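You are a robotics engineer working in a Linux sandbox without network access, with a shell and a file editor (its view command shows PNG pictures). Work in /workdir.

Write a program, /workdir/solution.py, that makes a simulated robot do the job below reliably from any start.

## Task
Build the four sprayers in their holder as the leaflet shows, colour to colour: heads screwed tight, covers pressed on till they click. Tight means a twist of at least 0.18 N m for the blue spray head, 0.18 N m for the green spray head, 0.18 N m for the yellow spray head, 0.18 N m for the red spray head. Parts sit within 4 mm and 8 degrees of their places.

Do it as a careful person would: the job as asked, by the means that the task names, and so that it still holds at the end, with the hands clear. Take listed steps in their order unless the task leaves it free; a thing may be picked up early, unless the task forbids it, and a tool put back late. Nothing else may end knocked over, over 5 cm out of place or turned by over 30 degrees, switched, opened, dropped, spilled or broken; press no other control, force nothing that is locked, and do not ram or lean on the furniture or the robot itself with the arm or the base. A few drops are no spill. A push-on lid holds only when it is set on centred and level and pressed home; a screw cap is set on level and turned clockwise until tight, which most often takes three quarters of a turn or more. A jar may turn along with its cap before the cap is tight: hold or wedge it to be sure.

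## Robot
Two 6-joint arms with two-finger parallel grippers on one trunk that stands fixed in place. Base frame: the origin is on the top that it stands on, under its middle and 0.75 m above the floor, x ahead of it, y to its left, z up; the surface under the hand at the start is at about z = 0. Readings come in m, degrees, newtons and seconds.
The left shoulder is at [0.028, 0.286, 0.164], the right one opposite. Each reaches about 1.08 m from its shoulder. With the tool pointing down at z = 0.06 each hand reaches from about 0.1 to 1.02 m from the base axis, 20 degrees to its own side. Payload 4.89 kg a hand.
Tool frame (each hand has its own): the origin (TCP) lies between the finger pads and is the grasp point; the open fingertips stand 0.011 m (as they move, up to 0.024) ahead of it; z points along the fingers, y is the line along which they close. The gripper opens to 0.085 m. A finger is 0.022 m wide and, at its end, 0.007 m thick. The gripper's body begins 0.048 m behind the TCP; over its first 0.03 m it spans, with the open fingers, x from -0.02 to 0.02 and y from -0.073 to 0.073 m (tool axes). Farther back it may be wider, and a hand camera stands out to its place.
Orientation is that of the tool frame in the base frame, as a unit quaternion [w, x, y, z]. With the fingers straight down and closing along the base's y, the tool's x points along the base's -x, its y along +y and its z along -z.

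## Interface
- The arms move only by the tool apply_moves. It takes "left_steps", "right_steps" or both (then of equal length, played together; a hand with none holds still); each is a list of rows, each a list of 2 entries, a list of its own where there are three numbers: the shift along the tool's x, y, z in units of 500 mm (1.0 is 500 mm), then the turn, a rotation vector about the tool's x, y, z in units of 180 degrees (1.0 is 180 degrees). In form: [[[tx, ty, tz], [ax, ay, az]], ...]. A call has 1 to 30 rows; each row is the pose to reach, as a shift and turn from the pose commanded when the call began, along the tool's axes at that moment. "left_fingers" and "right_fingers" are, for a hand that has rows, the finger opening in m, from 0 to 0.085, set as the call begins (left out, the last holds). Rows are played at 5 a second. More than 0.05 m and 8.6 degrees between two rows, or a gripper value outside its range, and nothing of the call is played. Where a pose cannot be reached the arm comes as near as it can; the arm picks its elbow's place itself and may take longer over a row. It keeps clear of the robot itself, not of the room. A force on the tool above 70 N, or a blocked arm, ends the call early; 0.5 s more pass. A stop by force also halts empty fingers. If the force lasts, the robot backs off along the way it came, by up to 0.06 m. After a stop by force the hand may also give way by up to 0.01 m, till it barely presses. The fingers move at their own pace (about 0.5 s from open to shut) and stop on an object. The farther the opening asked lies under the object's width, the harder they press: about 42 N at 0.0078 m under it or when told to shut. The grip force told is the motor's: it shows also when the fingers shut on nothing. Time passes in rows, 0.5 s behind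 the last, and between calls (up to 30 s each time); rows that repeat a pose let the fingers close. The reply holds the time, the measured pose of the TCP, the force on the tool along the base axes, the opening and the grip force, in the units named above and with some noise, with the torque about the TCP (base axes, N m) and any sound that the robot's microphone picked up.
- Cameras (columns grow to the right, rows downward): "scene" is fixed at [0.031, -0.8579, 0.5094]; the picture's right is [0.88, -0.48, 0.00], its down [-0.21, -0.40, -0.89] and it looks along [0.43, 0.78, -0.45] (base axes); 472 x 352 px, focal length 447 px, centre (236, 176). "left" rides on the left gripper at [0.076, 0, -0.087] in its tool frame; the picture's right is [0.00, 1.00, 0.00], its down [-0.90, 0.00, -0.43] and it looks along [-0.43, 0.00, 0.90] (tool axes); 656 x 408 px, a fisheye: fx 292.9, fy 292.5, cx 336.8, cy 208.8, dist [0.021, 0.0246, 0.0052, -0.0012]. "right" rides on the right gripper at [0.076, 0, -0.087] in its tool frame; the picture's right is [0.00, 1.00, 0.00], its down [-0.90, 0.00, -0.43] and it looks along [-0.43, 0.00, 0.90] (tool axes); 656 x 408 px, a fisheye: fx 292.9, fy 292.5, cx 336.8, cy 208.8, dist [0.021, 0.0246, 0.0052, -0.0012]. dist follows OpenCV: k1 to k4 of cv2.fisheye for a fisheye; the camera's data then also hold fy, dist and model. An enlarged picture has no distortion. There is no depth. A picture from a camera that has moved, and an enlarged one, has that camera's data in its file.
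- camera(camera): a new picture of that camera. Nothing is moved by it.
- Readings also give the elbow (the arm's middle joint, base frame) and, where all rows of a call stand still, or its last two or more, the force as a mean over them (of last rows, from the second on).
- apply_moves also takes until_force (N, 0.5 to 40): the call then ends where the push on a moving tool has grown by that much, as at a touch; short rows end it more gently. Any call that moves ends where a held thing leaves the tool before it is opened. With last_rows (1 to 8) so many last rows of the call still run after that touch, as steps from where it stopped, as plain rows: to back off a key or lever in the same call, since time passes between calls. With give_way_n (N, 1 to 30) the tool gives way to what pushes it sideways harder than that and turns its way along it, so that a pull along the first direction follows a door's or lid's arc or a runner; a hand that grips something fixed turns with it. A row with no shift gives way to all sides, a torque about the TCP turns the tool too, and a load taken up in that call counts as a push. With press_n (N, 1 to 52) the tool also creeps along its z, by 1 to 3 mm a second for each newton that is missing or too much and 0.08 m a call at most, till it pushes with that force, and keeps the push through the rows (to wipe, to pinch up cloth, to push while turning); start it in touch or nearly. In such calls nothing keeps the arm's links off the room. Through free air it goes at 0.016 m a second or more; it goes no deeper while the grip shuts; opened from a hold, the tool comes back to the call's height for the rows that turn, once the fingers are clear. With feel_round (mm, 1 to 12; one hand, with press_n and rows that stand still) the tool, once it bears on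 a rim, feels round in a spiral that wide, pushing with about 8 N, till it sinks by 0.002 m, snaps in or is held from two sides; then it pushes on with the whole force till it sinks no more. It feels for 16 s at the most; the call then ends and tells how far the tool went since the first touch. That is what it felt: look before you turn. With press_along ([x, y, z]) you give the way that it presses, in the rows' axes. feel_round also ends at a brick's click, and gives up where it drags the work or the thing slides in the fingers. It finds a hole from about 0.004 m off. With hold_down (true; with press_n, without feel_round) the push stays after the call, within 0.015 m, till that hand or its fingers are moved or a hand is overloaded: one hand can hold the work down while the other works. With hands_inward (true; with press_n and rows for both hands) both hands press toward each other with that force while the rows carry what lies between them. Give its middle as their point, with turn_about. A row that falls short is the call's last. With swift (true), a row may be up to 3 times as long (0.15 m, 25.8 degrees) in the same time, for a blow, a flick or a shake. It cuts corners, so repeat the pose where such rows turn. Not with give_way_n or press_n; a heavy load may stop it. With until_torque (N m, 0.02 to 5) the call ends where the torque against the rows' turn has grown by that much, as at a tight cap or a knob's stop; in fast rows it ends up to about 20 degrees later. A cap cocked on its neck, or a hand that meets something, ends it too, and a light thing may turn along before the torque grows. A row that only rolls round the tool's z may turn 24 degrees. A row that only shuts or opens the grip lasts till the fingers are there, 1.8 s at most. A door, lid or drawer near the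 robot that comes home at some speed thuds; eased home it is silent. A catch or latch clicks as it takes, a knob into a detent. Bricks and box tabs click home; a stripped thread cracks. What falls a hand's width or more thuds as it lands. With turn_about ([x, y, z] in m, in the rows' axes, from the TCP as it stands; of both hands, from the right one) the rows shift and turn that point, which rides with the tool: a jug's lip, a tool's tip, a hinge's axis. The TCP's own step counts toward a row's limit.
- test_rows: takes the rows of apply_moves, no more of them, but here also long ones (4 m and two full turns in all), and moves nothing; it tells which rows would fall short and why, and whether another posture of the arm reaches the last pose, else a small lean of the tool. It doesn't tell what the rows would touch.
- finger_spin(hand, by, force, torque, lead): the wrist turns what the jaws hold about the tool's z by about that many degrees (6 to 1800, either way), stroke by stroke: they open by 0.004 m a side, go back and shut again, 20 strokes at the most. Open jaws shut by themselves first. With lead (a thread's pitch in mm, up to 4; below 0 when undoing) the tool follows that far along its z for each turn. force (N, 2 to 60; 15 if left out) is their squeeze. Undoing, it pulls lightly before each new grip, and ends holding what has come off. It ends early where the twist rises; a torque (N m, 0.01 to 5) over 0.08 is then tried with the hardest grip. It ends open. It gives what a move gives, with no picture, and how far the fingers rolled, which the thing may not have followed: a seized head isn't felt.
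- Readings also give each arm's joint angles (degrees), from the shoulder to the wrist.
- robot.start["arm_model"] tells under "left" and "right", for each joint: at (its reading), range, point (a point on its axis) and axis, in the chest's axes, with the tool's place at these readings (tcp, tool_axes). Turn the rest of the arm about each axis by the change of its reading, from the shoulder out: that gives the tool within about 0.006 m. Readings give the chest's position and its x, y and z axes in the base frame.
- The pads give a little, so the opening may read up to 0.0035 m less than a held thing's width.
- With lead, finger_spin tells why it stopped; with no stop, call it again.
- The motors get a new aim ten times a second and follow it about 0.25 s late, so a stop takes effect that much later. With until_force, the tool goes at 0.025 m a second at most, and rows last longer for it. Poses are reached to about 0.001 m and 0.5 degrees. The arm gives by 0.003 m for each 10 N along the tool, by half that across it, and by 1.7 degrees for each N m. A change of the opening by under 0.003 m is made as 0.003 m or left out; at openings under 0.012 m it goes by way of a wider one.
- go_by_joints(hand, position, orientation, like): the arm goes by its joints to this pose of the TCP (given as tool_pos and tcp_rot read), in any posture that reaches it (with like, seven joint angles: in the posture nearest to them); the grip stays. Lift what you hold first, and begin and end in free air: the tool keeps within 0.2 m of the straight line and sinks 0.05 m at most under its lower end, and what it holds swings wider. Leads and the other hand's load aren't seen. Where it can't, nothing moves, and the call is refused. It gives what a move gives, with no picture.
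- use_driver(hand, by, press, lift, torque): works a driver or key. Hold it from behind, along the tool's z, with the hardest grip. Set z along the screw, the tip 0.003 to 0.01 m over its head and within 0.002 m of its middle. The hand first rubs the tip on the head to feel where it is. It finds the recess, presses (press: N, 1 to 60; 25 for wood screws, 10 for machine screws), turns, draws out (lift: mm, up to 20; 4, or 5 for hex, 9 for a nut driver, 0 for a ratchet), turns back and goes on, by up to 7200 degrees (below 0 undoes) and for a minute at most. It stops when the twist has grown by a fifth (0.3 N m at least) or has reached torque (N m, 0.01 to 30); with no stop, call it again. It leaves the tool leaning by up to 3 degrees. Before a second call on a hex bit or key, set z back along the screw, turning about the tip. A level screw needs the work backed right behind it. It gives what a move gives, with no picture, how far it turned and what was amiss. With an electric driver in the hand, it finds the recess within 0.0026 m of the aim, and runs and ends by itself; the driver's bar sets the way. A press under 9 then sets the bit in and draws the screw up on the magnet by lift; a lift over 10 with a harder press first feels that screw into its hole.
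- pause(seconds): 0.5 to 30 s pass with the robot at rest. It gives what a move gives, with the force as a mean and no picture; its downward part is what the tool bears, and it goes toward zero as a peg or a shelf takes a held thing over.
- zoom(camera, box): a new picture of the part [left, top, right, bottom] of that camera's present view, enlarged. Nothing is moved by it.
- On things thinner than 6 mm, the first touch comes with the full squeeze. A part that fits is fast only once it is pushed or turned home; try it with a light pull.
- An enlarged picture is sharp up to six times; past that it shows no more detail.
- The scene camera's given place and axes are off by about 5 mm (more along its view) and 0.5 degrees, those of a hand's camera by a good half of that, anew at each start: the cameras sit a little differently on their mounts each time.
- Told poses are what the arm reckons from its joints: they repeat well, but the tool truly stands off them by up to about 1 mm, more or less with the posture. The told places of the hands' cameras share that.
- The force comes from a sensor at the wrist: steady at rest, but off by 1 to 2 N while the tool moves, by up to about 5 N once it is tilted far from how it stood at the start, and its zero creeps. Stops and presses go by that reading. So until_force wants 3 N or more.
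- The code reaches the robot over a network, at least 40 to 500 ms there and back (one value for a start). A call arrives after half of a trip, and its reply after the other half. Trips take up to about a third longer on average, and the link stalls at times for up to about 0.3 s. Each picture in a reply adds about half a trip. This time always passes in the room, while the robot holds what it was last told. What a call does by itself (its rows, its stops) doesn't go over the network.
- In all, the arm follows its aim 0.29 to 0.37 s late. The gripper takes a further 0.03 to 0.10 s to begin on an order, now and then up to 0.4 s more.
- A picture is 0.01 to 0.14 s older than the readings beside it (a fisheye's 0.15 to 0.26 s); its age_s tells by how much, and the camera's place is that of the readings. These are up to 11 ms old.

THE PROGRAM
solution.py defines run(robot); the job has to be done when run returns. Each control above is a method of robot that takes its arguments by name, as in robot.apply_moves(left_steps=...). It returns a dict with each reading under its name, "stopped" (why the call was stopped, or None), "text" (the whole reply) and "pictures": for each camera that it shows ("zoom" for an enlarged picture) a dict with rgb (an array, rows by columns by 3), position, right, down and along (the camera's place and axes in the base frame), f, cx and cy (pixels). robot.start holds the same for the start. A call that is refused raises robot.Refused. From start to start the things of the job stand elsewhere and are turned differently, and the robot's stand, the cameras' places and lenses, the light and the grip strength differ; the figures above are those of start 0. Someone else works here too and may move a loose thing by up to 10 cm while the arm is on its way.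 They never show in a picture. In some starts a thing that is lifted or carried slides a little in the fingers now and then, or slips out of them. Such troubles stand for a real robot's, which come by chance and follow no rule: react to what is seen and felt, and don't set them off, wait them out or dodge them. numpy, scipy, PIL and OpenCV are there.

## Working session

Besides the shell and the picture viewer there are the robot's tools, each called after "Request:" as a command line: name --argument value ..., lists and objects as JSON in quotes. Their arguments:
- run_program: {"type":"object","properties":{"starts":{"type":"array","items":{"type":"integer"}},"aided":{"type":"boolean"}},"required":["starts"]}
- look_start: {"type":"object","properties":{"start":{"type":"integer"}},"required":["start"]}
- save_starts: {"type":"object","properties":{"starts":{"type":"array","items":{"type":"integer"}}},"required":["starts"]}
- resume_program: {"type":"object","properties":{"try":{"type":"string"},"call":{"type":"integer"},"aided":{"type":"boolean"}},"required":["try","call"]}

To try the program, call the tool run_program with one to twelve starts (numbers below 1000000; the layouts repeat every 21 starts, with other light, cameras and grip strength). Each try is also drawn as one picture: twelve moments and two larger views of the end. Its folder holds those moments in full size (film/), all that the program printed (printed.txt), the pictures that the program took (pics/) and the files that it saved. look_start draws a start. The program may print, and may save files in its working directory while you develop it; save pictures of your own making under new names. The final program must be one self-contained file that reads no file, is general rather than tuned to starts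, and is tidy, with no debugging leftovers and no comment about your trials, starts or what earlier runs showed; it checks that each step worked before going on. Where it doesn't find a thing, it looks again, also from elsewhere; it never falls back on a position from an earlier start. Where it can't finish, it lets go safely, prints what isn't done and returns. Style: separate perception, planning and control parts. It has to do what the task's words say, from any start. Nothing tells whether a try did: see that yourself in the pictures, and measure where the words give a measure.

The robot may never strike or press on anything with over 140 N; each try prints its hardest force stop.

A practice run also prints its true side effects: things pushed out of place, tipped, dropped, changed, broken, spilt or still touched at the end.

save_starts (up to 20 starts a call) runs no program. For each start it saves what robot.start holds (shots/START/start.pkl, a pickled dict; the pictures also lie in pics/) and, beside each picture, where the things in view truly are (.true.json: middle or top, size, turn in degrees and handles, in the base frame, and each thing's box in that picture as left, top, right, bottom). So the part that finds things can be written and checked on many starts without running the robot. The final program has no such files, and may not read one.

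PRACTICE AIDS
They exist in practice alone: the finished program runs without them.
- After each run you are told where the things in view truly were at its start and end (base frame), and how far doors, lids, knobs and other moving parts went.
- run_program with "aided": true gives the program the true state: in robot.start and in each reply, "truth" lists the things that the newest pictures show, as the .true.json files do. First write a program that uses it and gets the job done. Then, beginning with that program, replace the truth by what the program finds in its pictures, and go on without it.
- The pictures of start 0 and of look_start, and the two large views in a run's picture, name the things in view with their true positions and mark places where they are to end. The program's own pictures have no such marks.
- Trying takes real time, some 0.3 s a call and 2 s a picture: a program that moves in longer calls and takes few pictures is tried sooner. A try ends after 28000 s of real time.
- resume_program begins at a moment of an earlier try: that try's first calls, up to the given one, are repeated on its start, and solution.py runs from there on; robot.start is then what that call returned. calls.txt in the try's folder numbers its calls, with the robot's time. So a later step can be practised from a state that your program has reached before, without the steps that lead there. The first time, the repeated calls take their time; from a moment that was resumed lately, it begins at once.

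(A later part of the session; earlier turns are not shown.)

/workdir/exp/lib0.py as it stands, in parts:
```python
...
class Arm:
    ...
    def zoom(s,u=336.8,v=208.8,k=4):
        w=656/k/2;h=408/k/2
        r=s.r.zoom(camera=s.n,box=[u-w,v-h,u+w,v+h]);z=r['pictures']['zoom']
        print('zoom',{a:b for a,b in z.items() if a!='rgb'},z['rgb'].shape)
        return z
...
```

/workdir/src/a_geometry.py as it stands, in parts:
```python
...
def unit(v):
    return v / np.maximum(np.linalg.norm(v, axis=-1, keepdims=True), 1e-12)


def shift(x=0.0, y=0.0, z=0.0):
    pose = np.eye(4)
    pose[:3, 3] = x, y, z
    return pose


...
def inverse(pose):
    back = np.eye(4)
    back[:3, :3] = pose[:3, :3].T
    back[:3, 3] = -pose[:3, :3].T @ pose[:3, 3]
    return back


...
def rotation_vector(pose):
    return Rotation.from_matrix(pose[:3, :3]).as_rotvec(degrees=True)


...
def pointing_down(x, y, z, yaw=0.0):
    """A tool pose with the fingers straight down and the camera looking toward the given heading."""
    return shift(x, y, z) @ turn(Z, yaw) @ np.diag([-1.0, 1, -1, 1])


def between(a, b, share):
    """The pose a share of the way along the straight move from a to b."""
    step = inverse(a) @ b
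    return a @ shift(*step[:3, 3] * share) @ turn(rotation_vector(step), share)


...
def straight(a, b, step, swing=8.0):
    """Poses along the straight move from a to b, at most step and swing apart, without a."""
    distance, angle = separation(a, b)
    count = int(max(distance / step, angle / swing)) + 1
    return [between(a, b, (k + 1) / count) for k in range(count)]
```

```bash
cd /workdir && sed -n '851,1000p' /tmp/l9.txt | cut -c1-230
```

```text
-- pick blue spray head [260 400 30] right cost 0.4 slant 0 w 24 open 44 release 44 to [343.5 93.8 134.2]
  #626 t1632 l 4  [113.3 58.5 622.2] yaw -149.7 F [0.0 -0.2 -0.8] Tz 0.03 w 44.4 0 q -90   
  #627 t1638 r 23 {'right_fingers': 0.044} [271.1 406.0 219.2] yaw -164.3 F [-0.4 0.8 1.2] Tz 0.02 w 44.0 0 q -129   
  #628 t1640 r 3 {'right_fingers': 0.044} [269.9 406.0 219.1] yaw -149.9 F [-0.2 0.5 1.1] Tz 0.02 w 44.0 0 q -144   
  #629 zoom right
     fit blue spray head 70/83 moved [1.0 -0.1 0.0] [-0.0 0.0 -0.3] ERR [-0.2 -0.9 1.4] yaw -0.2 tilt 0.3/0
  #630 t1642 r 5  [271.3 406.0 95.7] yaw -150.3 F [-0.4 1.0 1.0] Tz 0.01 w 44.0 0 q -143   
  #631 zoom right
     fit blue spray head 81/84 moved [-0.5 -0.1 0.0] [-0.0 0.0 0.3] ERR [-0.7 -1.0 1.4] yaw 0.0 tilt 0.3/0
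  #632 t1644 r 1  [269.9 406.2 94.9] yaw -149.9 F [-0.6 1.1 1.0] Tz 0.01 w 44.0 0 q -143   
  #633 t1647 r 8 {'until_force': 5} [271.1 406.1 59.0] yaw -150.0 F [-0.6 0.8 0.8] Tz 0.01 w 44.0 0 q -143   
  #634 t1649 r 1 {'right_fingers': 0.0} [271.1 406.1 58.9] yaw -150.0 F [-0.4 1.0 0.7] Tz 0.01 w 24.8 42 q -144   
  #635 t1651 r 6  [270.4 404.2 235.5] yaw -150.0 F [-0.7 1.2 0.2] Tz 0.01 w 24.8 42 q -144   
  #636 t1653 l 4  [18.7 56.8 623.2] yaw -164.8 F [-0.2 -0.3 0.0] Tz 0.03 w 44.4 0 q -90   
  #637 t1656 r 10  [272.9 94.2 270.8] yaw -179.9 F [-0.6 1.9 0.6] Tz 0.01 w 24.8 42 q -127   
  #638 zoom right
     fit blue spray head 68/85 moved [0.8 0.6 0.0] [-0.0 0.0 0.0] ERR [0.3 -0.4 1.3] yaw 0.1 tilt 0.2/1
     fit blue dip tube 59/59 moved [-0.8 -0.4 -0.0] [-0.0 -0.0 -0.3] ERR [-0.5 -0.6 0.5] yaw 0.0 tilt 0.5/0
  #639 t1659 r 3  [344.2 96.6 251.1] yaw -179.9 F [-0.8 0.9 1.0] Tz 0.02 w 24.8 42 q -132   
  #640 t1660 r 2  [343.6 96.5 239.5] yaw -179.9 F [-0.7 1.0 0.4] Tz 0.02 w 24.8 42 q -132   
  #641 t1663 r 11 {'until_force': 4} [344.1 96.8 210.2] yaw -179.9 F [-0.4 0.9 1.4] Tz 0.00 w 24.8 42 q -132 stopped in row 9 (right hand): the force on the tool changed by as much as was asked; the commanded pose now lies on the 
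  #642 t1678 r 2 {'press_n': 8, 'feel_round': 3} [345.5 95.9 197.9] yaw 178.7 F [-0.9 1.3 1.7] Tz 0.02 w 24.8 42 q -131 stopped in row 2 (right hand): it sank and bears again, or is held from two sides; the commanded pose is now t
  #643 t1684 r 21 {'press_n': 5, 'until_torque': 0.25} [344.2 95.5 196.3] yaw 13.6 F [1.8 0.7 3.5] Tz 0.03 w 24.8 42 q 35   
  #644 t1688 r 17 {'press_n': 5, 'until_torque': 0.25} [344.9 96.7 195.2] yaw -119.8 F [1.4 -1.3 3.7] Tz 0.03 w 24.8 42 q 168   
  #645 t1690 r 1 {'right_fingers': 0.044} [344.7 96.6 195.2] yaw -120.0 F [0.0 0.8 0.6] Tz 0.00 w 44.0 0 q 168   
  #646 t1696 r 23  [346.1 95.6 233.5] yaw 45.2 F [-0.3 1.1 0.8] Tz 0.01 w 44.0 0 q 2   
  #647 t1697 r 2  [345.1 96.3 235.6] yaw 59.9 F [-0.7 0.9 0.9] Tz -0.01 w 44.0 0 q -12   
  #648 t1700 r 9 {'until_force': 4} [345.3 95.5 195.3] yaw 59.9 F [0.1 1.7 0.8] Tz 0.01 w 44.0 0 q -12   
  #649 t1702 r 1 {'right_fingers': 0.0} [345.3 95.5 195.7] yaw 60.0 F [0.1 1.1 1.4] Tz 0.02 w 24.8 42 q -12   
  #650 t1708 r 21 {'press_n': 5, 'until_torque': 0.25} [345.2 95.7 194.4] yaw -105.0 F [-0.2 -2.0 5.8] Tz 0.04 w 24.8 41 q 153   
  #651 t1709 r 1 {'right_fingers': 0.044} [345.0 95.6 194.5] yaw -105.0 F [-0.5 0.8 1.0] Tz 0.01 w 44.0 0 q 153   
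  #652 t1715 r 23  [345.7 93.9 232.4] yaw 59.3 F [-0.2 0.9 0.7] Tz 0.02 w 44.0 0 q -12   
  #653 t1716 r 2  [345.5 93.8 234.6] yaw 75.0 F [-0.6 1.1 1.1] Tz -0.01 w 44.0 0 q -28   
  #654 t1719 r 9 {'until_force': 4} [345.3 93.1 194.9] yaw 75.0 F [-0.2 1.1 1.6] Tz -0.01 w 44.0 0 q -27   
  #655 t1721 r 1 {'right_fingers': 0.0} [345.3 93.2 195.1] yaw 75.0 F [-0.7 0.9 4.1] Tz -0.01 w 24.8 42 q -27   
  #656 t1725 r 16 {'press_n': 5, 'until_torque': 0.25} [342.5 96.9 193.3] yaw -51.1 F [2.1 0.1 3.7] Tz 0.06 w 24.8 42 q 100   
  #657 t1732 r 30 {'press_n': 5, 'until_torque': 0.15} [343.8 97.7 192.8] yaw -94.6 F [2.0 -0.6 4.1] Tz 0.10 w 24.8 42 q 143   
  #658 t1734 r 1 {'press_n': 5, 'until_torque': 0.15} [344.1 98.9 193.0] yaw -96.2 F [1.9 -0.6 4.0] Tz 0.14 w 24.8 42 q 145   
  #659 t1736 r 1 {'right_fingers': 0.044} [344.0 98.8 193.5] yaw -96.2 F [0.0 0.2 0.5] Tz 0.01 w 44.0 0 q 145   
  #660 t1742 r 23  [344.0 95.7 231.6] yaw 68.0 F [0.5 1.2 0.6] Tz -0.01 w 44.0 0 q -20   
  #661 t1743 r 2  [344.9 95.0 232.4] yaw 84.0 F [0.2 0.8 0.9] Tz 0.00 w 44.0 0 q -36   
  #662 t1746 r 8 {'until_force': 4} [344.8 95.5 193.4] yaw 83.8 F [-0.5 0.9 1.2] Tz 0.00 w 44.0 0 q -36   
  #663 t1747 r 1 {'right_fingers': 0.0} [344.9 95.4 194.0] yaw 83.8 F [-1.1 0.8 2.6] Tz 0.00 w 24.8 41 q -36   
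  #664 t1749 r 30 {'press_n': 5, 'until_torque': 0.15} [345.0 95.5 194.0] yaw 83.3 F [-0.7 1.2 1.6] Tz 0.07 w 24.8 42 q -36 stopped in row 3 (right hand): the torque grew by the amount asked; the commanded pose is now the measured
  #665 t1750 r 0 {'seconds': 0.5} [344.9 95.5 194.0] yaw 83.3 F [-0.2 1.0 1.3] Tz 0.06 w 24.8 42 q -36   
  #666 t1752 r 30 {'press_n': 5, 'until_torque': 0.15} [345.0 95.5 194.0] yaw 83.2 F [-0.1 0.7 1.4] Tz 0.07 w 24.8 42 q -36 stopped in row 2 (right hand): the torque grew by the amount asked; the commanded pose is now the measured
  #667 t1753 r 0 {'seconds': 0.5} [345.0 95.5 194.0] yaw 83.2 F [-0.4 0.9 1.5] Tz 0.08 w 24.8 41 q -36   
  #668 t1754 r 30 {'press_n': 5, 'until_torque': 0.15} [345.0 95.5 194.0] yaw 83.2 F [-0.3 0.6 1.1] Tz 0.07 w 24.8 42 q -36 stopped in row 2 (right hand): the torque grew by the amount asked; the commanded pose is now the measured
  #669 t1756 r 0 {'seconds': 0.5} [345.0 95.5 194.0] yaw 83.2 F [-0.3 0.5 1.1] Tz 0.07 w 24.8 42 q -36   
  #670 t1757 r 30 {'press_n': 5, 'until_torque': 0.15} [345.1 95.5 194.0] yaw 83.2 F [0.1 0.6 1.5] Tz 0.10 w 24.8 42 q -36 stopped in row 3 (right hand): the torque grew by the amount asked; the commanded pose is now the measured 
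  #671 t1758 r 0 {'seconds': 0.5} [345.1 95.6 194.0] yaw 83.2 F [0.0 0.6 1.1] Tz 0.09 w 24.8 42 q -36   
  #672 t1760 r 30 {'press_n': 5, 'until_torque': 0.15} [345.1 95.6 194.0] yaw 83.1 F [-0.7 1.4 1.4] Tz 0.11 w 24.8 42 q -36 stopped in row 3 (right hand): the torque grew by the amount asked; the commanded pose is now the measured
  #673 t1761 r 0 {'seconds': 0.5} [345.1 95.6 194.0] yaw 83.2 F [-0.4 1.5 1.3] Tz 0.10 w 24.8 42 q -36   
  #674 t1763 r 30 {'press_n': 5, 'until_torque': 0.15} [345.1 95.6 194.0] yaw 82.9 F [-0.4 1.4 1.5] Tz 0.06 w 24.8 42 q -35 stopped in row 2 (right hand): the torque grew by the amount asked; the commanded pose is now the measured
  #675 t1764 r 0 {'seconds': 0.5} [345.1 95.7 194.0] yaw 83.0 F [-0.2 1.2 0.9] Tz 0.05 w 24.8 42 q -35   
  #676 t1765 r 30 {'press_n': 5, 'until_torque': 0.15} [345.1 95.7 194.0] yaw 83.0 F [-0.2 1.7 1.1] Tz 0.13 w 24.8 42 q -35 stopped in row 3 (right hand): the torque grew by the amount asked; the commanded pose is now the measured
  #677 t1767 r 0 {'seconds': 0.5} [345.1 95.7 194.0] yaw 83.0 F [-0.3 1.4 1.2] Tz 0.11 w 24.8 42 q -35   
  #678 t1768 r 30 {'press_n': 5, 'until_torque': 0.15} [345.1 95.7 194.0] yaw 83.0 F [0.2 1.4 1.5] Tz 0.12 w 24.8 42 q -35 stopped in row 2 (right hand): the torque grew by the amount asked; the commanded pose is now the measured 
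  #679 t1770 r 0 {'seconds': 0.5} [345.1 95.7 194.0] yaw 83.0 F [0.2 1.6 1.2] Tz 0.13 w 24.8 42 q -35   
  #680 t1771 r 30 {'press_n': 5, 'until_torque': 0.15} [345.1 95.7 194.0] yaw 83.0 F [0.2 1.8 1.1] Tz 0.12 w 24.8 42 q -35 stopped in row 3 (right hand): the torque grew by the amount asked; the commanded pose is now the measured 
  #681 t1772 r 0 {'seconds': 0.5} [345.1 95.7 194.0] yaw 83.0 F [0.1 1.9 1.2] Tz 0.11 w 24.8 42 q -35   
  #682 t1774 r 30 {'press_n': 5, 'until_torque': 0.15} [345.1 95.8 194.0] yaw 83.0 F [-0.1 1.6 1.3] Tz 0.09 w 24.8 42 q -35 stopped in row 2 (right hand): the torque grew by the amount asked; the commanded pose is now the measured
  #683 t1775 r 0 {'seconds': 0.5} [345.1 95.8 194.0] yaw 83.0 F [-0.3 1.2 1.2] Tz 0.12 w 24.8 42 q -35   
  #684 t1777 r 30 {'press_n': 5, 'until_torque': 0.15} [345.1 95.8 194.0] yaw 83.0 F [0.7 1.3 1.8] Tz 0.14 w 24.8 41 q -35 stopped in row 2 (right hand): the torque grew by the amount asked; the commanded pose is now the measured 
  #685 t1778 r 0 {'seconds': 0.5} [345.1 95.8 194.0] yaw 83.0 F [0.8 1.2 0.9] Tz 0.12 w 24.8 41 q -35   
  #686 t1780 r 30 {'press_n': 5, 'until_torque': 0.15} [345.1 95.9 194.0] yaw 82.9 F [-0.1 1.0 2.0] Tz 0.11 w 24.8 42 q -35 stopped in row 3 (right hand): the torque grew by the amount asked; the commanded pose is now the measured
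  #687 t1781 r 0 {'seconds': 0.5} [345.1 95.9 194.0] yaw 82.9 F [0.3 0.8 1.6] Tz 0.10 w 24.8 41 q -35   
  #688 t1782 r 30 {'press_n': 5, 'until_torque': 0.15} [345.1 95.9 194.0] yaw 82.9 F [-0.1 1.4 2.0] Tz 0.11 w 24.8 42 q -35 stopped in row 3 (right hand): the torque grew by the amount asked; the commanded pose is now the measured
  #689 t1784 r 0 {'seconds': 0.5} [345.1 95.9 194.0] yaw 82.9 F [-0.2 0.9 2.3] Tz 0.11 w 24.8 42 q -35   
  #690 t1785 r 30 {'press_n': 5, 'until_torque': 0.15} [345.1 95.9 194.0] yaw 82.9 F [0.2 1.1 1.3] Tz 0.14 w 24.8 42 q -35 stopped in row 2 (right hand): the torque grew by the amount asked; the commanded pose is now the measured 
  #691 t1786 r 0 {'seconds': 0.5} [345.1 95.9 194.0] yaw 83.0 F [-0.2 1.0 0.9] Tz 0.13 w 24.8 42 q -35   
  #692 t1788 r 30 {'press_n': 5, 'until_torque': 0.15} [345.1 96.1 194.0] yaw 82.9 F [-0.6 0.9 1.8] Tz 0.11 w 24.8 42 q -35 stopped in row 2 (right hand): the torque grew by the amount asked; the commanded pose is now the measured
  #693 t1789 r 0 {'seconds': 0.5} [345.1 96.1 194.0] yaw 82.9 F [-0.3 1.0 1.3] Tz 0.09 w 24.8 42 q -35   
  #694 t1791 r 30 {'press_n': 5, 'until_torque': 0.15} [345.1 96.1 194.0] yaw 82.8 F [-0.5 0.9 1.4] Tz 0.12 w 24.8 42 q -35 stopped in row 2 (right hand): the torque grew by the amount asked; the commanded pose is now the measured
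  #695 t1792 r 0 {'seconds': 0.5} [345.1 96.1 194.0] yaw 82.9 F [-0.5 0.9 0.8] Tz 0.11 w 24.8 42 q -35   
  #696 t1794 r 30 {'press_n': 5, 'until_torque': 0.15} [345.1 96.1 194.0] yaw 82.9 F [-0.4 0.7 1.5] Tz 0.12 w 24.8 42 q -35 stopped in row 3 (right hand): the torque grew by the amount asked; the commanded pose is now the measured
  #697 t1795 r 0 {'seconds': 0.5} [345.1 96.2 194.0] yaw 82.9 F [-0.6 0.6 1.2] Tz 0.12 w 24.8 42 q -35   
  #698 t1796 r 30 {'press_n': 5, 'until_torque': 0.15} [345.1 96.2 194.0] yaw 82.8 F [0.1 1.1 1.9] Tz 0.10 w 25.2 42 q -35 stopped in row 2 (right hand): the torque grew by the amount asked; the commanded pose is now the measured 
  #699 t1798 r 0 {'seconds': 0.5} [345.1 96.2 194.0] yaw 82.8 F [-0.3 0.6 1.4] Tz 0.11 w 25.2 42 q -35   
  #700 t1799 r 30 {'press_n': 5, 'until_torque': 0.15} [345.1 96.2 194.0] yaw 82.9 F [-0.4 0.8 1.4] Tz 0.11 w 24.8 42 q -35 stopped in row 3 (right hand): the torque grew by the amount asked; the commanded pose is now the measured
  #701 t1800 r 0 {'seconds': 0.5} [345.1 96.3 194.0] yaw 82.9 F [-0.5 0.4 1.4] Tz 0.11 w 24.8 41 q -35   
  #702 t1802 r 30 {'press_n': 5, 'until_torque': 0.15} [345.1 96.2 194.0] yaw 82.9 F [-0.1 1.3 1.8] Tz 0.11 w 24.8 42 q -35 stopped in row 3 (right hand): the torque grew by the amount asked; the commanded pose is now the measured
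  #703 t1803 r 0 {'seconds': 0.5} [345.1 96.3 194.0] yaw 82.9 F [-0.2 1.1 1.4] Tz 0.09 w 24.8 42 q -35   
  #704 t1805 r 30 {'press_n': 5, 'until_torque': 0.15} [345.1 96.3 194.0] yaw 82.8 F [-0.2 0.8 1.9] Tz 0.13 w 25.2 41 q -35 stopped in row 2 (right hand): the torque grew by the amount asked; the commanded pose is now the measured
  #705 t1806 r 0 {'seconds': 0.5} [345.1 96.3 194.0] yaw 82.9 F [-0.4 0.9 1.7] Tz 0.10 w 25.2 42 q -35   
  #706 t1808 r 30 {'press_n': 5, 'until_torque': 0.15} [345.1 96.3 194.0] yaw 82.8 F [-0.4 1.0 2.4] Tz 0.11 w 25.2 41 q -35 stopped in row 3 (right hand): the torque grew by the amount asked; the commanded pose is now the measured
  #707 t1809 r 0 {'seconds': 0.5} [345.1 96.3 194.0] yaw 82.8 F [-0.2 0.8 1.6] Tz 0.09 w 25.2 42 q -35   
  #708 t1810 r 30 {'press_n': 5, 'until_torque': 0.15} [345.1 96.4 194.0] yaw 82.9 F [0.0 0.7 2.0] Tz 0.12 w 25.2 42 q -35 stopped in row 3 (right hand): the torque grew by the amount asked; the commanded pose is now the measured 
  #709 t1812 r 0 {'seconds': 0.5} [345.1 96.4 194.0] yaw 82.9 F [0.2 0.5 1.9] Tz 0.13 w 24.8 42 q -35   
  #710 t1813 r 30 {'press_n': 5, 'until_torque': 0.15} [345.1 96.4 194.0] yaw 82.9 F [0.0 0.8 2.0] Tz 0.15 w 24.8 42 q -35 stopped in row 2 (right hand): the torque grew by the amount asked; the commanded pose is now the measured 
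  #711 t1814 r 0 {'seconds': 0.5} [345.1 96.4 194.0] yaw 82.9 F [0.2 0.6 1.9] Tz 0.14 w 24.8 42 q -35   
  #712 t1816 r 0 {'seconds': 0.5} [345.1 96.4 194.0] yaw 82.9 F [-0.1 0.7 1.6] Tz 0.15 w 24.8 42 q -35   
  #713 t1818 r 3  [344.9 96.4 194.0] yaw 81.7 F [0.4 0.8 1.8] Tz 1.14 w 25.2 42 q -34   
  #714 t1819 r 0 {'seconds': 0.5} [344.9 96.5 194.0] yaw 81.6 F [0.3 0.6 2.0] Tz 1.08 w 25.2 42 q -34   
-- screwed blue spray head heading -97.4 Tz 1.08
  #715 t1820 r 1 {'right_fingers': 0.044} [344.9 96.5 194.0] yaw 79.4 F [-0.1 1.0 0.9] Tz -0.01 w 44.0 0 q -32   
  #716 t1822 r 2  [344.7 96.3 250.9] yaw 79.4 F [0.1 0.8 1.3] Tz -0.01 w 44.0 0 q -32   
  #717 zoom right
     fit blue spray head 74/87 moved [0.7 -4.8 0.0] [0.0 0.0 4.3] ERR [-0.2 -1.4 1.1] yaw -0.2 tilt 1.0/0
== advance pump cover ['red', 'yellow', 'green', 'blue'] after call 717 cpu 59
-- pick red pump cover [99 -58 8] left cost 3.3 slant 10 w 26 open 46 release 46 to [341.9 -238.3 183.1]
  #718 t1832 r 30  [135.4 -123.9 471.5] yaw 82.1 F [0.4 1.1 1.1] Tz 0.00 w 44.0 0 q -32   
  #719 t1835 r 11  [-210.3 -217.6 486.8] yaw 151.4 F [0.3 0.7 0.8] Tz 0.01 w 44.0 0 q -31   
  #720 t1840 l 22 {'left_fingers': 0.046200000000000005} [84.1 -95.4 343.5] yaw -0.4 F [-0.2 0.1 -0.5] Tz 0.02 w 47.2 0 q 74   
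  #721 t1844 l 12 {'left_fingers': 0.046200000000000005} [94.3 -89.9 187.4] yaw 81.1 F [-0.1 -0.3 -0.5] Tz 0.03 w 47.2 0 q 154   
  #722 zoom left
     fit red pump cover 132/132 moved [-1.0 0.1 -0.0] [-0.0 -0.0 -0.5] 
  #723 t1847 l 5  [97.1 -62.3 52.4] yaw 80.6 F [-0.3 -0.5 -0.4] Tz 0.04 w 47.2 0 q 153   
  #724 zoom left
     fit red pump cover 132/132 moved [0.4 -0.2 -0.0] [-0.0 0.0 -0.1] 
  #725 t1848 l 1  [98.3 -62.3 52.6] yaw 80.6 F [-0.5 -0.6 -0.7] Tz 0.03 w 47.2 0 q 153   
  #726 t1851 l 5 {'until_force': 5} [98.3 -62.1 29.9] yaw 81.0 F [-0.4 -0.7 -0.1] Tz 0.03 w 47.2 0 q 153   
  #727 t1853 l 1 {'left_fingers': 0.0} [98.3 -62.2 30.2] yaw 81.0 F [-0.3 -0.2 0.9] Tz 0.03 w 27.2 41 q 153   
  #728 t1855 l 6  [98.0 -62.1 207.3] yaw 81.1 F [-0.3 -0.8 -0.5] Tz 0.02 w 27.2 42 q 153   
  #729 t1858 l 10  [379.3 -185.3 282.5] yaw 55.0 F [-1.0 0.4 -0.6] Tz -0.01 w 27.2 41 q 110   
  #730 zoom left
     fit red pump cover 78/83 moved [-1.1 -0.5 0.0] [0.0 -0.0 0.7] 
     fit red spray head 83/98 moved [-0.2 -0.8 0.0] [0.0 0.0 0.2] 
  #731 t1860 l 3  [337.3 -242.2 262.9] yaw 56.0 F [-0.8 -0.3 -1.0] Tz 0.03 w 27.2 42 q 116   
  #732 t1862 l 2  [339.1 -242.6 250.2] yaw 55.9 F [-0.4 0.0 -0.2] Tz 0.03 w 27.2 42 q 116   
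  #733 t1865 l 8 {'until_force': 4} [338.9 -243.0 213.1] yaw 55.9 F [-0.3 -0.1 0.5] Tz 0.05 w 27.2 42 q 116 stopped in row 8 (left hand): the force on the tool changed by as much as was asked; the commanded pose now lies on the ro
  #734 t1867 l 6 {'press_n': 24} [339.4 -243.6 211.0] yaw 56.0 F [-3.1 2.7 26.7] Tz 0.05 w 27.2 42 q 116  snap 
  #735 t1869 l 1 {'left_fingers': 0.046200000000000005} [339.3 -243.6 211.1] yaw 56.0 F [-0.6 -0.6 -0.4] Tz 0.02 w 46.0 0 q 116   
  #736 t1870 l 2  [339.6 -242.5 241.8] yaw 56.0 F [-0.7 -0.7 -0.9] Tz 0.01 w 46.0 0 q 116   
!! TROUBLE the left arm did not arrive: it fell short
== advance pump cover ['red', 'yellow', 'green', 'blue'] after call 736 cpu 62
-- pick red pump cover [343 -240 189] left cost 1.2 slant 0 w 26 open 46 release 46 to [341.7 -239.1 183.1]
  #737 t1872 l 3 {'left_fingers': 0.046200000000000005} [342.3 -240.4 234.2] yaw 55.0 F [-0.6 -0.6 -0.7] Tz 0.03 w 46.0 0 q 111   
  #738 zoom left
     fit red pump cover 113/114 moved [-1.1 0.6 -0.0] [-0.0 0.0 0.8] 
  #739 t1874 l 1  [340.9 -239.1 232.8] yaw 56.1 F [-0.7 -1.1 -0.7] Tz 0.04 w 46.0 0 q 112   
  #740 t1876 l 5 {'until_force': 5} [341.1 -239.1 208.1] yaw 56.6 F [-1.4 -0.1 -0.4] Tz 0.03 w 46.0 0 q 113   
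  #741 t1878 l 1 {'left_fingers': 0.0} [341.1 -239.1 208.4] yaw 56.6 F [-0.9 -0.6 0.6] Tz 0.03 w 27.2 42 q 113   
  #742 t1880 l 4  [382.5 -181.4 280.2] yaw 55.3 F [-0.7 -0.4 -1.3] Tz 0.01 w 26.8 42 q 106   
  #743 zoom left
     fit red pump cover 70/86 moved [4.1 0.6 0.0] [-0.0 0.0 -1.1] 
     fit red pump cover 80/88 moved [1.7 0.5 1.8] [-0.0 1.4 -0.2] 
     fit red spray head 15/97 moved [0.8 0.6 -0.0] [-0.0 0.0 1.4] 
!! TROUBLE the red spray head is not in its place
  #744 t1886 l 24  [206.2 -130.4 170.3] yaw -113.7 F [1.0 -0.3 2.9] Tz 0.13 w 27.2 42 q -53   
  #745 t1889 l 6  [198.0 -98.9 93.2] yaw -150.4 F [-0.5 -0.6 1.8] Tz 0.02 w 27.2 42 q -90   
  #746 zoom left
     fit red pump cover 9/101 moved [0.0 1.4 0.0] [0.0 -0.0 0.5] 
     fit red pump cover 69/114 moved [-18.1 -0.5 13.9] [-0.0 -12.9 0.0] 
  #747 t1891 l 2  [208.9 -95.5 66.0] yaw -150.1 F [-1.1 -0.7 0.5] Tz 0.02 w 26.8 41 q -85   
  #748 t1892 l 5 {'until_force': 3} [209.2 -95.6 65.5] yaw -150.2 F [-0.5 -0.8 -1.4] Tz 0.05 w 26.8 42 q -85 stopped in row 2 (left hand): the force on the tool changed by as much as was asked; the commanded pose now lies on the r
  #749 t1894 l 1 {'left_fingers': 0.046200000000000005} [209.1 -95.7 65.6] yaw -150.2 F [-0.5 -0.2 -0.4] Tz 0.03 w 46.0 0 q -85   
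  #750 t1896 l 4  [209.3 -95.3 198.5] yaw -150.2 F [-0.5 -0.5 -1.0] Tz 0.04 w 46.0 0 q -85   
  #751 t1897 l 1  [209.5 -95.9 228.1] yaw -150.3 F [-0.8 -0.9 -0.9] Tz 0.02 w 46.0 0 q -85   
== advance pump cover ['red', 'yellow', 'green', 'blue'] after call 751 cpu 62
```

```bash
cd /workdir && ls runs/021_start9 exp; sed -n '300,306p;733,738p' runs/021_start9/calls.txt | cut -c1-400; cat runs/021_start9/printed.txt | tail -20; ls runs/021_start9/pics | tail -3; sed -n '526,583p' /tmp/l9.txt | cut -c1-200
```

```text
exp:
debug.py
e1.py
e10.py
e2.py
e3.py
e4.py
e5.py
e6.py
e7.py
e8.py
e9.py
lib0.py
lib1.py
survey.py

runs/021_start9:
calls.txt
debug.pkl
film
film.png
log.txt
pics
printed.txt
solution.py
300 690.4 s apply_moves
301 690.9 s zoom
302 692.8 s apply_moves
303 694.2 s apply_moves
304 696.8 s apply_moves
305 714.6 s apply_moves
306 716.0 s apply_moves
733 1864.8 s apply_moves
734 1867.1 s apply_moves
735 1868.9 s apply_moves
736 1870.4 s apply_moves
737 1872.1 s apply_moves
738 1872.5 s zoom
Setback with a spray head: the blue spray head is no longer where it was.
Setback with a spray head: the blue spray head does not go onto its seat.
Setback with a pump cover: the left arm did not arrive: it fell short.
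Setback with a pump cover: the red spray head is not in its place.
Setback with a pump cover: the red spray head is nowhere to be seen.
Setback with a pump cover: the red pump cover is nowhere to be seen.
Setback with a pump cover: the red pump cover is nowhere to be seen.
Setback with a pump cover: the red pump cover is nowhere to be seen.
Setback with a pump cover: the red pump cover is nowhere to be seen.
Setback with a pump cover: the red pump cover is nowhere to be seen.
Setback with a pump cover: the red pump cover is nowhere to be seen.
Setback with a pump cover: the red pump cover is nowhere to be seen.
Setback with a pump cover: the red pump cover is nowhere to be seen.
Setback with a pump cover: the red pump cover is nowhere to be seen.
Setback with a pump cover: the red pump cover is nowhere to be seen.
Setback with a pump cover: the red pump cover is nowhere to be seen.
Setback with a pump cover: the red pump cover is nowhere to be seen.
Stopped: the red pump cover is nowhere to be seen.
Not fitted: red spray head, blue pump cover, green pump cover, yellow pump cover, red pump cover.
calls 1421 cpu 1865
997_zoom.png
999_zoom.json
999_zoom.png
-- pick yellow spray head [530 267 29] right cost 1.0 slant 0 w 24 open 44 release 44 to [343.8 -125.4 134.2]
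  #374 t897 l 17  [353.3 202.2 622.7] yaw -88.3 F [-0.4 0.1 -0.8] Tz 0.02 w 44.4 0 q -73   
  #375 t904 r 28 {'right_fingers': 0.044} [518.3 264.7 217.1] yaw -164.0 F [-1.1 0.6 -0.4] Tz 0.00 w 44.4 0 q -149   
  #376 zoom right
     fit yellow spray head 82/90 moved [2.2 0.7 0.0] [-0.0 0.0 -3.1] 
  #377 t907 r 5  [520.8 266.1 93.7] yaw -166.4 F [-1.0 0.8 -0.4] Tz -0.01 w 44.4 0 q -147   
  #378 zoom right
     fit yellow spray head 78/86 moved [-1.0 0.2 0.0] [-0.0 0.0 0.1] 
  #379 t909 r 1  [519.9 264.8 93.6] yaw -167.0 F [-0.7 1.2 0.0] Tz -0.02 w 44.4 0 q -146   
  #380 t912 r 8 {'until_force': 5} [520.2 265.7 57.0] yaw -167.0 F [0.3 0.7 0.4] Tz 0.00 w 44.4 0 q -146   
  #381 t913 r 1 {'right_fingers': 0.0} [520.3 265.7 57.4] yaw -166.6 F [-0.6 2.1 0.8] Tz 0.00 w 24.8 42 q -147   
  #382 t916 r 6  [520.0 265.5 234.7] yaw -166.6 F [0.1 0.9 -0.7] Tz -0.01 w 24.8 43 q -147   
  #383 t921 r 22  [452.2 -73.6 289.6] yaw 29.4 F [0.0 0.9 -0.1] Tz 0.00 w 24.8 42 q -3   
  #384 t923 r 5  [414.3 -125.1 271.4] yaw 0.3 F [-0.3 1.4 0.0] Tz 0.01 w 24.8 42 q 23   
  #385 zoom right
     fit yellow spray head 57/76 moved [-0.2 -0.7 -0.0] [-0.0 -0.0 0.1] 
     fit yellow spray head 61/74 moved [1.1 -0.8 -2.0] [-0.0 -0.4 0.2] 
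     fit yellow dip tube 60/60 moved [0.3 -0.3 -0.0] [-0.0 -0.0 -0.1] ERR [-0.1 -1.0 0.9] yaw 0.0 tilt 0.1/0
  #386 t926 r 3  [345.8 -126.0 249.1] yaw 0.3 F [-0.4 1.6 -0.3] Tz 0.00 w 24.8 42 q 26   
  #387 t927 r 2  [345.9 -124.9 237.3] yaw 0.3 F [-0.3 1.6 -0.3] Tz 0.01 w 24.8 42 q 26   
  #388 t930 r 11 {'until_force': 4} [346.1 -125.1 196.2] yaw 0.3 F [-0.9 1.2 1.2] Tz 0.01 w 24.8 42 q 26 stopped in row 11 (right hand): the force on the tool changed by as much as was asked; the comm
  #389 t935 r 18 {'press_n': 5, 'until_torque': 0.25} [345.0 -127.2 195.0] yaw -141.5 F [-0.9 3.0 2.8] Tz 0.02 w 24.8 42 q 168   
  #390 t936 r 1 {'right_fingers': 0.044} [345.3 -127.9 194.0] yaw -141.6 F [-0.4 1.7 -0.5] Tz 0.00 w 44.0 0 q 168   
  #391 t942 r 23  [345.9 -124.2 234.8] yaw 22.8 F [-0.6 0.9 0.4] Tz -0.01 w 44.0 0 q 4   
  #392 t943 r 2  [345.8 -124.0 234.8] yaw 38.6 F [-0.4 1.4 -0.2] Tz -0.01 w 44.0 0 q -11   
  #393 t946 r 8 {'until_force': 4} [345.7 -123.5 194.9] yaw 38.5 F [0.1 1.2 -0.3] Tz 0.00 w 44.0 0 q -11   
  #394 t948 r 1 {'right_fingers': 0.0} [346.1 -123.3 195.4] yaw 38.6 F [0.1 1.2 0.4] Tz 0.00 w 24.8 42 q -12   
  #395 t953 r 21 {'press_n': 5, 'until_torque': 0.25} [344.3 -129.0 194.1] yaw -126.4 F [-1.5 3.3 5.6] Tz 0.04 w 24.8 42 q 152   
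  #396 t954 r 2 {'press_n': 5, 'until_torque': 0.25} [343.6 -128.9 194.0] yaw -141.9 F [-0.5 3.7 3.1] Tz 0.02 w 24.8 42 q 168   
  #397 t956 r 1 {'right_fingers': 0.044} [343.3 -129.6 192.7] yaw -142.2 F [0.3 0.4 0.1] Tz 0.00 w 44.0 0 q 169   
  #398 t962 r 23  [346.1 -121.4 234.2] yaw 22.7 F [0.6 1.3 -0.1] Tz 0.00 w 44.0 0 q 5   
  #399 t963 r 2  [345.0 -121.3 233.8] yaw 38.1 F [-0.4 0.8 -0.2] Tz 0.00 w 44.0 0 q -11   
  #400 t966 r 8 {'until_force': 4} [345.4 -121.0 193.8] yaw 38.1 F [-0.8 1.7 0.3] Tz 0.01 w 44.0 0 q -11   
  #401 t967 r 1 {'right_fingers': 0.0} [345.4 -121.1 194.1] yaw 38.1 F [-0.3 1.0 1.3] Tz 0.02 w 24.8 42 q -11   
  #402 t972 r 21 {'press_n': 5, 'until_torque': 0.25} [345.3 -130.7 192.7] yaw -127.1 F [-1.4 3.5 4.6] Tz 0.04 w 24.8 42 q 153   
  #403 t974 r 1 {'right_fingers': 0.044} [345.2 -130.7 192.8] yaw -127.1 F [0.0 1.1 -0.4] Tz 0.00 w 44.0 0 q 153   
  #404 t980 r 23  [347.9 -119.5 231.0] yaw 37.5 F [0.0 1.2 -0.4] Tz 0.02 w 44.0 0 q -10   
  #405 t982 r 2  [345.4 -119.9 233.0] yaw 52.5 F [-0.3 1.0 -0.4] Tz -0.01 w 44.0 0 q -24   
  #406 t984 r 9 {'until_force': 4} [345.2 -119.2 192.1] yaw 52.9 F [0.0 1.4 -0.1] Tz 0.02 w 44.0 0 q -25   
  #407 t987 r 1 {'right_fingers': 0.0} [345.6 -119.1 192.4] yaw 52.9 F [-0.3 1.0 2.6] Tz 0.04 w 24.8 41 q -25   
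  #408 t990 r 13 {'press_n': 5, 'until_torque': 0.25} [351.2 -127.8 191.4] yaw -49.4 F [-0.5 2.0 3.0] Tz 0.03 w 24.8 41 q 74   
  #409 t997 r 30 {'press_n': 5, 'until_torque': 0.15} [348.5 -131.9 190.7] yaw -92.7 F [-0.9 3.0 3.8] Tz 0.05 w 24.8 41 q 117   
  #410 t999 r 1 {'press_n': 5, 'until_torque': 0.15} [347.7 -131.3 190.7] yaw -94.7 F [-2.4 2.0 3.6] Tz 0.09 w 24.8 41 q 120   
  #411 t1000 r 1 {'right_fingers': 0.044} [347.6 -131.4 190.9] yaw -94.7 F [-0.5 0.8 -0.6] Tz -0.01 w 44.0 0 q 120   
  #412 t1006 r 23  [343.6 -121.0 229.4] yaw 69.8 F [-0.8 1.0 -0.7] Tz 0.00 w 44.0 0 q -41   
  #413 t1008 r 2  [341.5 -120.3 230.5] yaw 85.1 F [-0.7 1.4 -0.3] Tz 0.00 w 44.0 0 q -56   
  #414 t1010 r 8 {'until_force': 4} [341.6 -121.2 190.3] yaw 85.5 F [-0.8 1.4 0.5] Tz 0.02 w 44.0 0 q -57   
  #415 t1012 r 1 {'right_fingers': 0.0} [341.5 -121.5 191.3] yaw 85.5 F [1.2 0.7 0.7] Tz 0.07 w 24.8 41 q -57   
  #416 t1013 r 30 {'press_n': 5, 'until_torque': 0.15} [342.0 -121.3 191.1] yaw 84.9 F [0.0 1.4 1.5] Tz 0.13 w 24.8 42 q -56 stopped in row 3 (right hand): the torque grew by the amount asked; the com
  #417 t1015 r 0 {'seconds': 0.5} [342.0 -121.0 191.4] yaw 84.9 F [-0.1 1.5 1.0] Tz 0.13 w 24.8 42 q -56   
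  #418 t1016 r 0 {'seconds': 0.5} [342.0 -121.0 191.4] yaw 84.9 F [-0.1 1.8 0.7] Tz 0.13 w 24.8 42 q -56   
  #419 t1018 r 3  [343.0 -120.9 191.4] yaw 83.7 F [2.1 1.1 2.2] Tz 0.99 w 24.8 42 q -55   
  #420 t1019 r 0 {'seconds': 0.5} [343.2 -120.8 191.4] yaw 83.5 F [2.6 1.8 2.0] Tz 0.86 w 25.2 42 q -55   
-- screwed yellow spray head heading -96.9 Tz 0.86
  #421 t1021 r 1 {'right_fingers': 0.044} [342.1 -120.9 191.4] yaw 81.9 F [-0.8 1.0 -0.9] Tz 0.02 w 44.0 0 q -53   
  #422 t1022 r 2  [341.9 -121.1 248.3] yaw 81.9 F [-1.3 1.1 -0.2] Tz 0.00 w 44.0 0 q -53   
  #423 zoom right
     fit yellow spray head 53/74 moved [0.6 0.1 0.0] [0.0 0.0 4.8] 
```

```bash
cd /workdir && cat build.py sub.py; cat dev.py | head -80; ls runs
```

```text
import glob,sys
src=''.join(open(f).read() for f in sorted(glob.glob('/workdir/src/*.py')))
for extra in sys.argv[1:]: src+='\n\n'+open(extra).read()
open('/workdir/solution.py','w').write(src)
print(len(src.splitlines()),'lines')
def sub(p,a,b):
    p='/workdir/src/'+[f for f in __import__('os').listdir('/workdir/src') if f.startswith(p)][0]
    s=open(p).read();assert s.count(a)==1,(p,a,s.count(a));open(p,'w').write(s.replace(a,b))
def block(p,a,b,new):
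    p='/workdir/src/'+[f for f in __import__('os').listdir('/workdir/src') if f.startswith(p)][0]
    s=open(p).read();i=s.index(a);j=s.index(b,i) if b else len(s);open(p,'w').write(s[:i]+new+s[j:])
import glob,os,json,pickle,sys,time
for _f in sorted(glob.glob('/workdir/src/*.py')): exec(compile(open(_f).read(),_f,'exec'))
from tools import montage,loadpic,P,plane_view
np.set_printoptions(precision=4,suppress=True,linewidth=200)
def table_of(rgb):
    l=log_colour(rgb).reshape(-1,3);d=l[:,0]-l[:,2];k=(l[:,1]>np.percentile(l[:,1],45))&(d<0.6)
    k&=d>np.percentile(d[k],40)
    return np.median(l[k],0)
def draw(view,outs,pose,scale=1,im=None):
    im=cv2.resize(view.rgb,None,fx=scale,fy=scale,interpolation=cv2.INTER_CUBIC) if im is None else im
    for o in outs:
        px=view.project(carry(pose,o.points))
        for p,t,f in zip(px,o.target,o.found):
            c=lambda a:tuple(((a+0.5)*scale*16-8).astype(int).tolist())
            cv2.circle(im,c(p),16,(255,0,255) if f else (255,255,255),-1,cv2.LINE_AA,4)
            if f: cv2.line(im,c(p),c(t),(0,255,255),1,cv2.LINE_AA,4)
    return im
def pv(v,o,u,w,ur,vr,res,**k):
    p=dict(rgb=v.rgb,position=v.pose[:3,3],right=v.pose[:3,0],down=v.pose[:3,1],along=v.pose[:3,2],f=v.focal[0],cx=v.middle[0],cy=v.middle[1])
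    return plane_view(p,o,u,w,ur,vr,res,**k)
def survey(i):
    f=glob.glob(f'/workdir/runs/0[12][09]_start{i}/shots.pkl')[0];shots=pickle.load(open(f,'rb'))
    lens={s:Lens() for s in('left','right')};views={s:[View(p,lens[s],sp) for k,p,sp in shots if k==s] for s in lens};hs=[]
    for s in('right','left'):
        lens[s].table=table_colour(views[s]);h=Thing(HOLDER,pose=spot_holder(views[s]));calibrate(lens[s],views[s],h);hs.append(h)
    return views['right']+views['left'],hs[0]
def truth(i):
    pts={}
    for f in glob.glob(f'/workdir/shots/{i}/pics/*.true.json'):
        for t in json.load(open(f))['things']: pts[(t['name'],tuple(np.round(t['centre'],2)))]=t
    return list(pts.values())
SETS=[0,1,2,3,4,7,8,9,13,14,19]
def world_of(i,fresh=False):
    f=f'/workdir/tmp/world{i}.pkl'
    w=World()
    if not fresh and os.path.exists(f):
        d=pickle.load(open(f,'rb'));w.wall=d['wall']
        for t,p in zip((w.holder,w.rack,w.stand,w.leaflet,*w.parts),d['poses']): t.pose=p
        return w,None
    views,w.holder=survey(i);w.find_leaflet(views);w.find_wall(views);w.detect(views,[w.stand,w.rack,*w.parts])
    pickle.dump(dict(wall=w.wall,poses=[t.pose for t in (w.holder,w.rack,w.stand,w.leaflet,*w.parts)]),open(f,'wb'))
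    return w,views
def tilt(p): return angle_between(p[:3,2],Z)
def compare(w,tr):
    out=[]
    for t in w.parts:
        if t.pose is None: out.append(f'{t}: MISSING');continue
        c=[x for x in tr if x['name'].split()[-1]==t.kind.name.split()[-1] and x['name'].startswith(t.colour)]
        if not c:
            if tilt(t.pose)>1 or t.pose[2,3]>0.001: out.append(f'{t}: ? {t.centre.round(3)} tilt {tilt(t.pose):.0f} z {t.pose[2,3]*1000:.0f}')
            continue
        x=min(c,key=lambda x:np.linalg.norm(t.centre-x['centre']));e=(t.centre-x['centre'])*1000
        dy=wrapped(heading(t.pose)-x['yaw'],t.kind.period) if t.kind.period else 0
        if np.abs(e).max()>1.8 or abs(dy)>2.5 or abs(tilt(t.pose)-x['tilt'])>2: out.append(f'{t}: err {e.round(1)} yaw {dy:.0f} tilt {tilt(t.pose):.0f}/{x["tilt"]}')
    return out
def crop(view,point,size=0.07,out=220):
    c=view.project(point);r=np.linalg.norm(view.project(point+size*unit(np.cross(X,point-view.pose[:3,3])))-c)
    return c,r
def closeup(view,thing,pose,others=(),size=0.055,out=230,tone=None,reach=1.5):
    pt=carry(pose,marked_point(thing.kind));c,r=crop(view,pt,size);s=out/(2*r);M=np.c_[np.eye(2)*s,(0.5-(c-r))*s-0.5]
    im=cv2.warpAffine(view.rgb,M,(out,out),flags=cv2.INTER_CUBIC)
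    im=np.clip(im.astype(float)*(190/np.exp(view.lens.table).mean()),0,255).astype(np.uint8)
    tone=tone or thing.tones[0];st=view.strength(tone)
    m=cv2.warpAffine(np.clip((st+0.2)/1.2*255,0,255).astype(np.uint8),M,(out,out),flags=cv2.INTER_LINEAR);m=np.dstack([m]*3)
    mm=cv2.warpAffine(membership(tone,st)*view.open,M,(out,out))>0.5;m[mm,2]//=2
    for o in outlines_of(thing,pose,[view],others,reach*MM):
        px=view.project(carry(pose,o.points));ok=o.found&(np.abs(o.errors(pose))<0.7*MM+1/o.scale)
        for p,k in zip(px,ok):
            q=tuple(((M[:,:2]@p+M[:,2])*16).astype(int).tolist());cv2.circle(m,q,16,(0,200,255) if k else (255,0,0),-1,cv2.LINE_AA,4)
    return np.vstack([im,m])
002_start1
003_start9
004_start9
005_start17
006_start15
006_start18
006_start4
007_start18
008_start18
009_start18
010_start18
011_start18
012_start18
013_start18
014_start18
015_start18
016_start18
017_start18
018_start4
018_start9
019_start9
020_start0
020_start1
020_start13
020_start14
020_start19
020_start2
020_start3
020_start4
020_start7
020_start8
021_start13
021_start9
```

```bash
cd /workdir && cat > exp/x1.py <<'E'
def run(robot):
    st=robot.start;print(list(st))
    R=dict(st);out=open('x.txt','w')
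    def P(*a): print(*a,file=out,flush=True)
    f=lambda v,k=1000,d=1:'['+' '.join('%6.*f'%(d,x*k) for x in np.ravel(v))+']'
    def pose():
        p=shift(*R['right_tool_pos']);p[:3,:3]=Rotation.from_quat(np.roll(R['right_tcp_rot'],-1)).as_matrix();return p
    C=[pose()]
    def go(poses,ref='m',**kw):
        back=inverse(pose() if ref=='m' else C[0]);rows=[]
        for p in poses:
            s=back@p;rows.append([(s[:3,3]/0.5).tolist(),(rotation_vector(s)/180).tolist()])
        r=robot.apply_moves(right_steps=rows,**kw);R.update(r);C[0]=C[0]@s
        if r['stopped']: C[0]=pose()
        return r
    def err(t): 
        p=pose();return f(p[:3,3]-t[:3,3])+f(rotation_vector(p@inverse(t)),1,2)
    def tr():
        r=robot.zoom(camera='right',box=[200,100,470,400]);return {t['name']:t for t in r['truth']}
    T=tr()
    for k,t in T.items():
        if 'blue' in k or 'tube' in k: P(t)
    home=pointing_down(0.344,0.096,0.26,180)
    go(straight(pose(),home,0.03));P('home',err(home),'C',err(C[0]))
    rng=np.random.default_rng(1)
    for ref in 'mc':
      for size,n,still in ((0.02,1,0),(0.02,1,2),(0.003,1,0),(0.003,1,2),(0.001,1,0),(0.02,8,0)):
        for k in range(4):
            t=shift(*unit(rng.normal(size=3))*size*0.7)@home
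            a=pose();go([between(a,t,(i+1)/n) for i in range(n)]+[t]*still,ref)
            P(ref,size,n,still,'err',err(t),'vsC',err(C[0]))
    for k in range(5):
        go([home],'m');P('again',err(home),'vsC',err(C[0]))
    for k in range(3):
        R.update(robot.pause(seconds=0.5));P('pause',err(home),f(R['right_force'],1),f(R['right_ft_torque'],1,3))
    P(R['text'])
E
python build.py exp/x1.py
```

```text
2052 lines
```

Request:
resume_program --try "021_start9" --call 638 --aided true

```text
start 9: the program ran to its end; ended at 1748 s after 58 calls; force stops 0; side effects: sp head blue is still touched; picture: runs/022_start9/film.png
truly, at the start (base frame, m): blue label bottle middle [0.267, -0.061, 0.073], turned 42.0 degrees; blue neck ring middle [0.258, -0.156, 0.006], turned 124.0 degrees; dip tube middle [0.267, -0.38, 0.083], turned -90.0 degrees; green label bottle middle [0.422, 0.07, 0.073], turned -21.0 degrees; green neck ring middle [0.467, -0.206, 0.006], turned -163.0 degrees; dip tube middle [0.336, -0.38, 0.083], turned -90.0 degrees; yellow label bottle middle [0.431, -0.538, 0.073], turned -96.0 degrees; yellow neck ring middle [0.221, -0.256, 0.006], turned -150.0 degrees; dip tube middle [0.403, -0.38, 0.083], turned -90.0 degrees; red label bottle middle [0.431, -0.05, 0.073], turned -103.0 degrees; red neck ring middle [0.47, -0.445, 0.006], turned 94.0 degrees; dip tube middle [0.472, -0.38, 0.083], turned -90.0 degrees; blue spray head middle [0.394, 0.178, 0.029], turned 86.0 degrees; blue pump cover middle [0.095, 0.177, 0.008], turned 130.0 degrees; green spray head middle [0.295, 0.234, 0.037], turned -56.0 degrees; green pump cover middle [0.38, 0.336, 0.008], turned 110.0 degrees
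truly, at the end (base frame, m): blue label bottle middle [0.345, 0.096, 0.079], turned 90.0 degrees; blue neck ring middle [0.347, 0.096, 0.128], turned 163.0 degrees; dip tube middle [0.345, -0.235, 0.091], turned -74.0 degrees; green label bottle middle [0.345, -0.015, 0.079], turned -92.0 degrees; green neck ring middle [0.344, -0.014, 0.128], turned -130.0 degrees; dip tube middle [0.345, -0.016, 0.091], turned -70.0 degrees; yellow label bottle middle [0.345, -0.125, 0.079], turned -92.0 degrees; yellow neck ring middle [0.346, -0.124, 0.128], turned -126.0 degrees; dip tube middle [0.344, -0.125, 0.091], turned 34.0 degrees; red label bottle middle [0.345, -0.235, 0.079], turned -92.0 degrees; red neck ring middle [0.346, -0.235, 0.128], turned 59.0 degrees; dip tube middle [0.345, 0.096, 0.091], turned -16.0 degrees; blue spray head middle [0.333, 0.096, 0.23], turned -180.0 degrees; blue pump cover middle [0.095, 0.177, 0.008], turned 130.0 degrees; green spray head middle [0.344, -0.026, 0.163], turned -94.0 degrees; green pump cover middle [0.38, 0.336, 0.008], turned 110.0 degrees
['stopped', 'text', 'time_s', 'left_tool_pos', 'left_tcp_rot', 'left_force', 'left_ft_torque', 'left_gripper_width', 'left_grasp_force', 'left_joint angles', 'left_elbow', 'right_tool_pos', 'right_tcp_rot', 'right_force', 'right_ft_torque', 'right_gripper_width', 'right_grasp_force', 'right_joint angles', 'right_elbow', 'chest position', 'chest axes', '1.67 times; it has an f, cx and cy of its own', 'truth', 'pictures', 'arm_model']
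```

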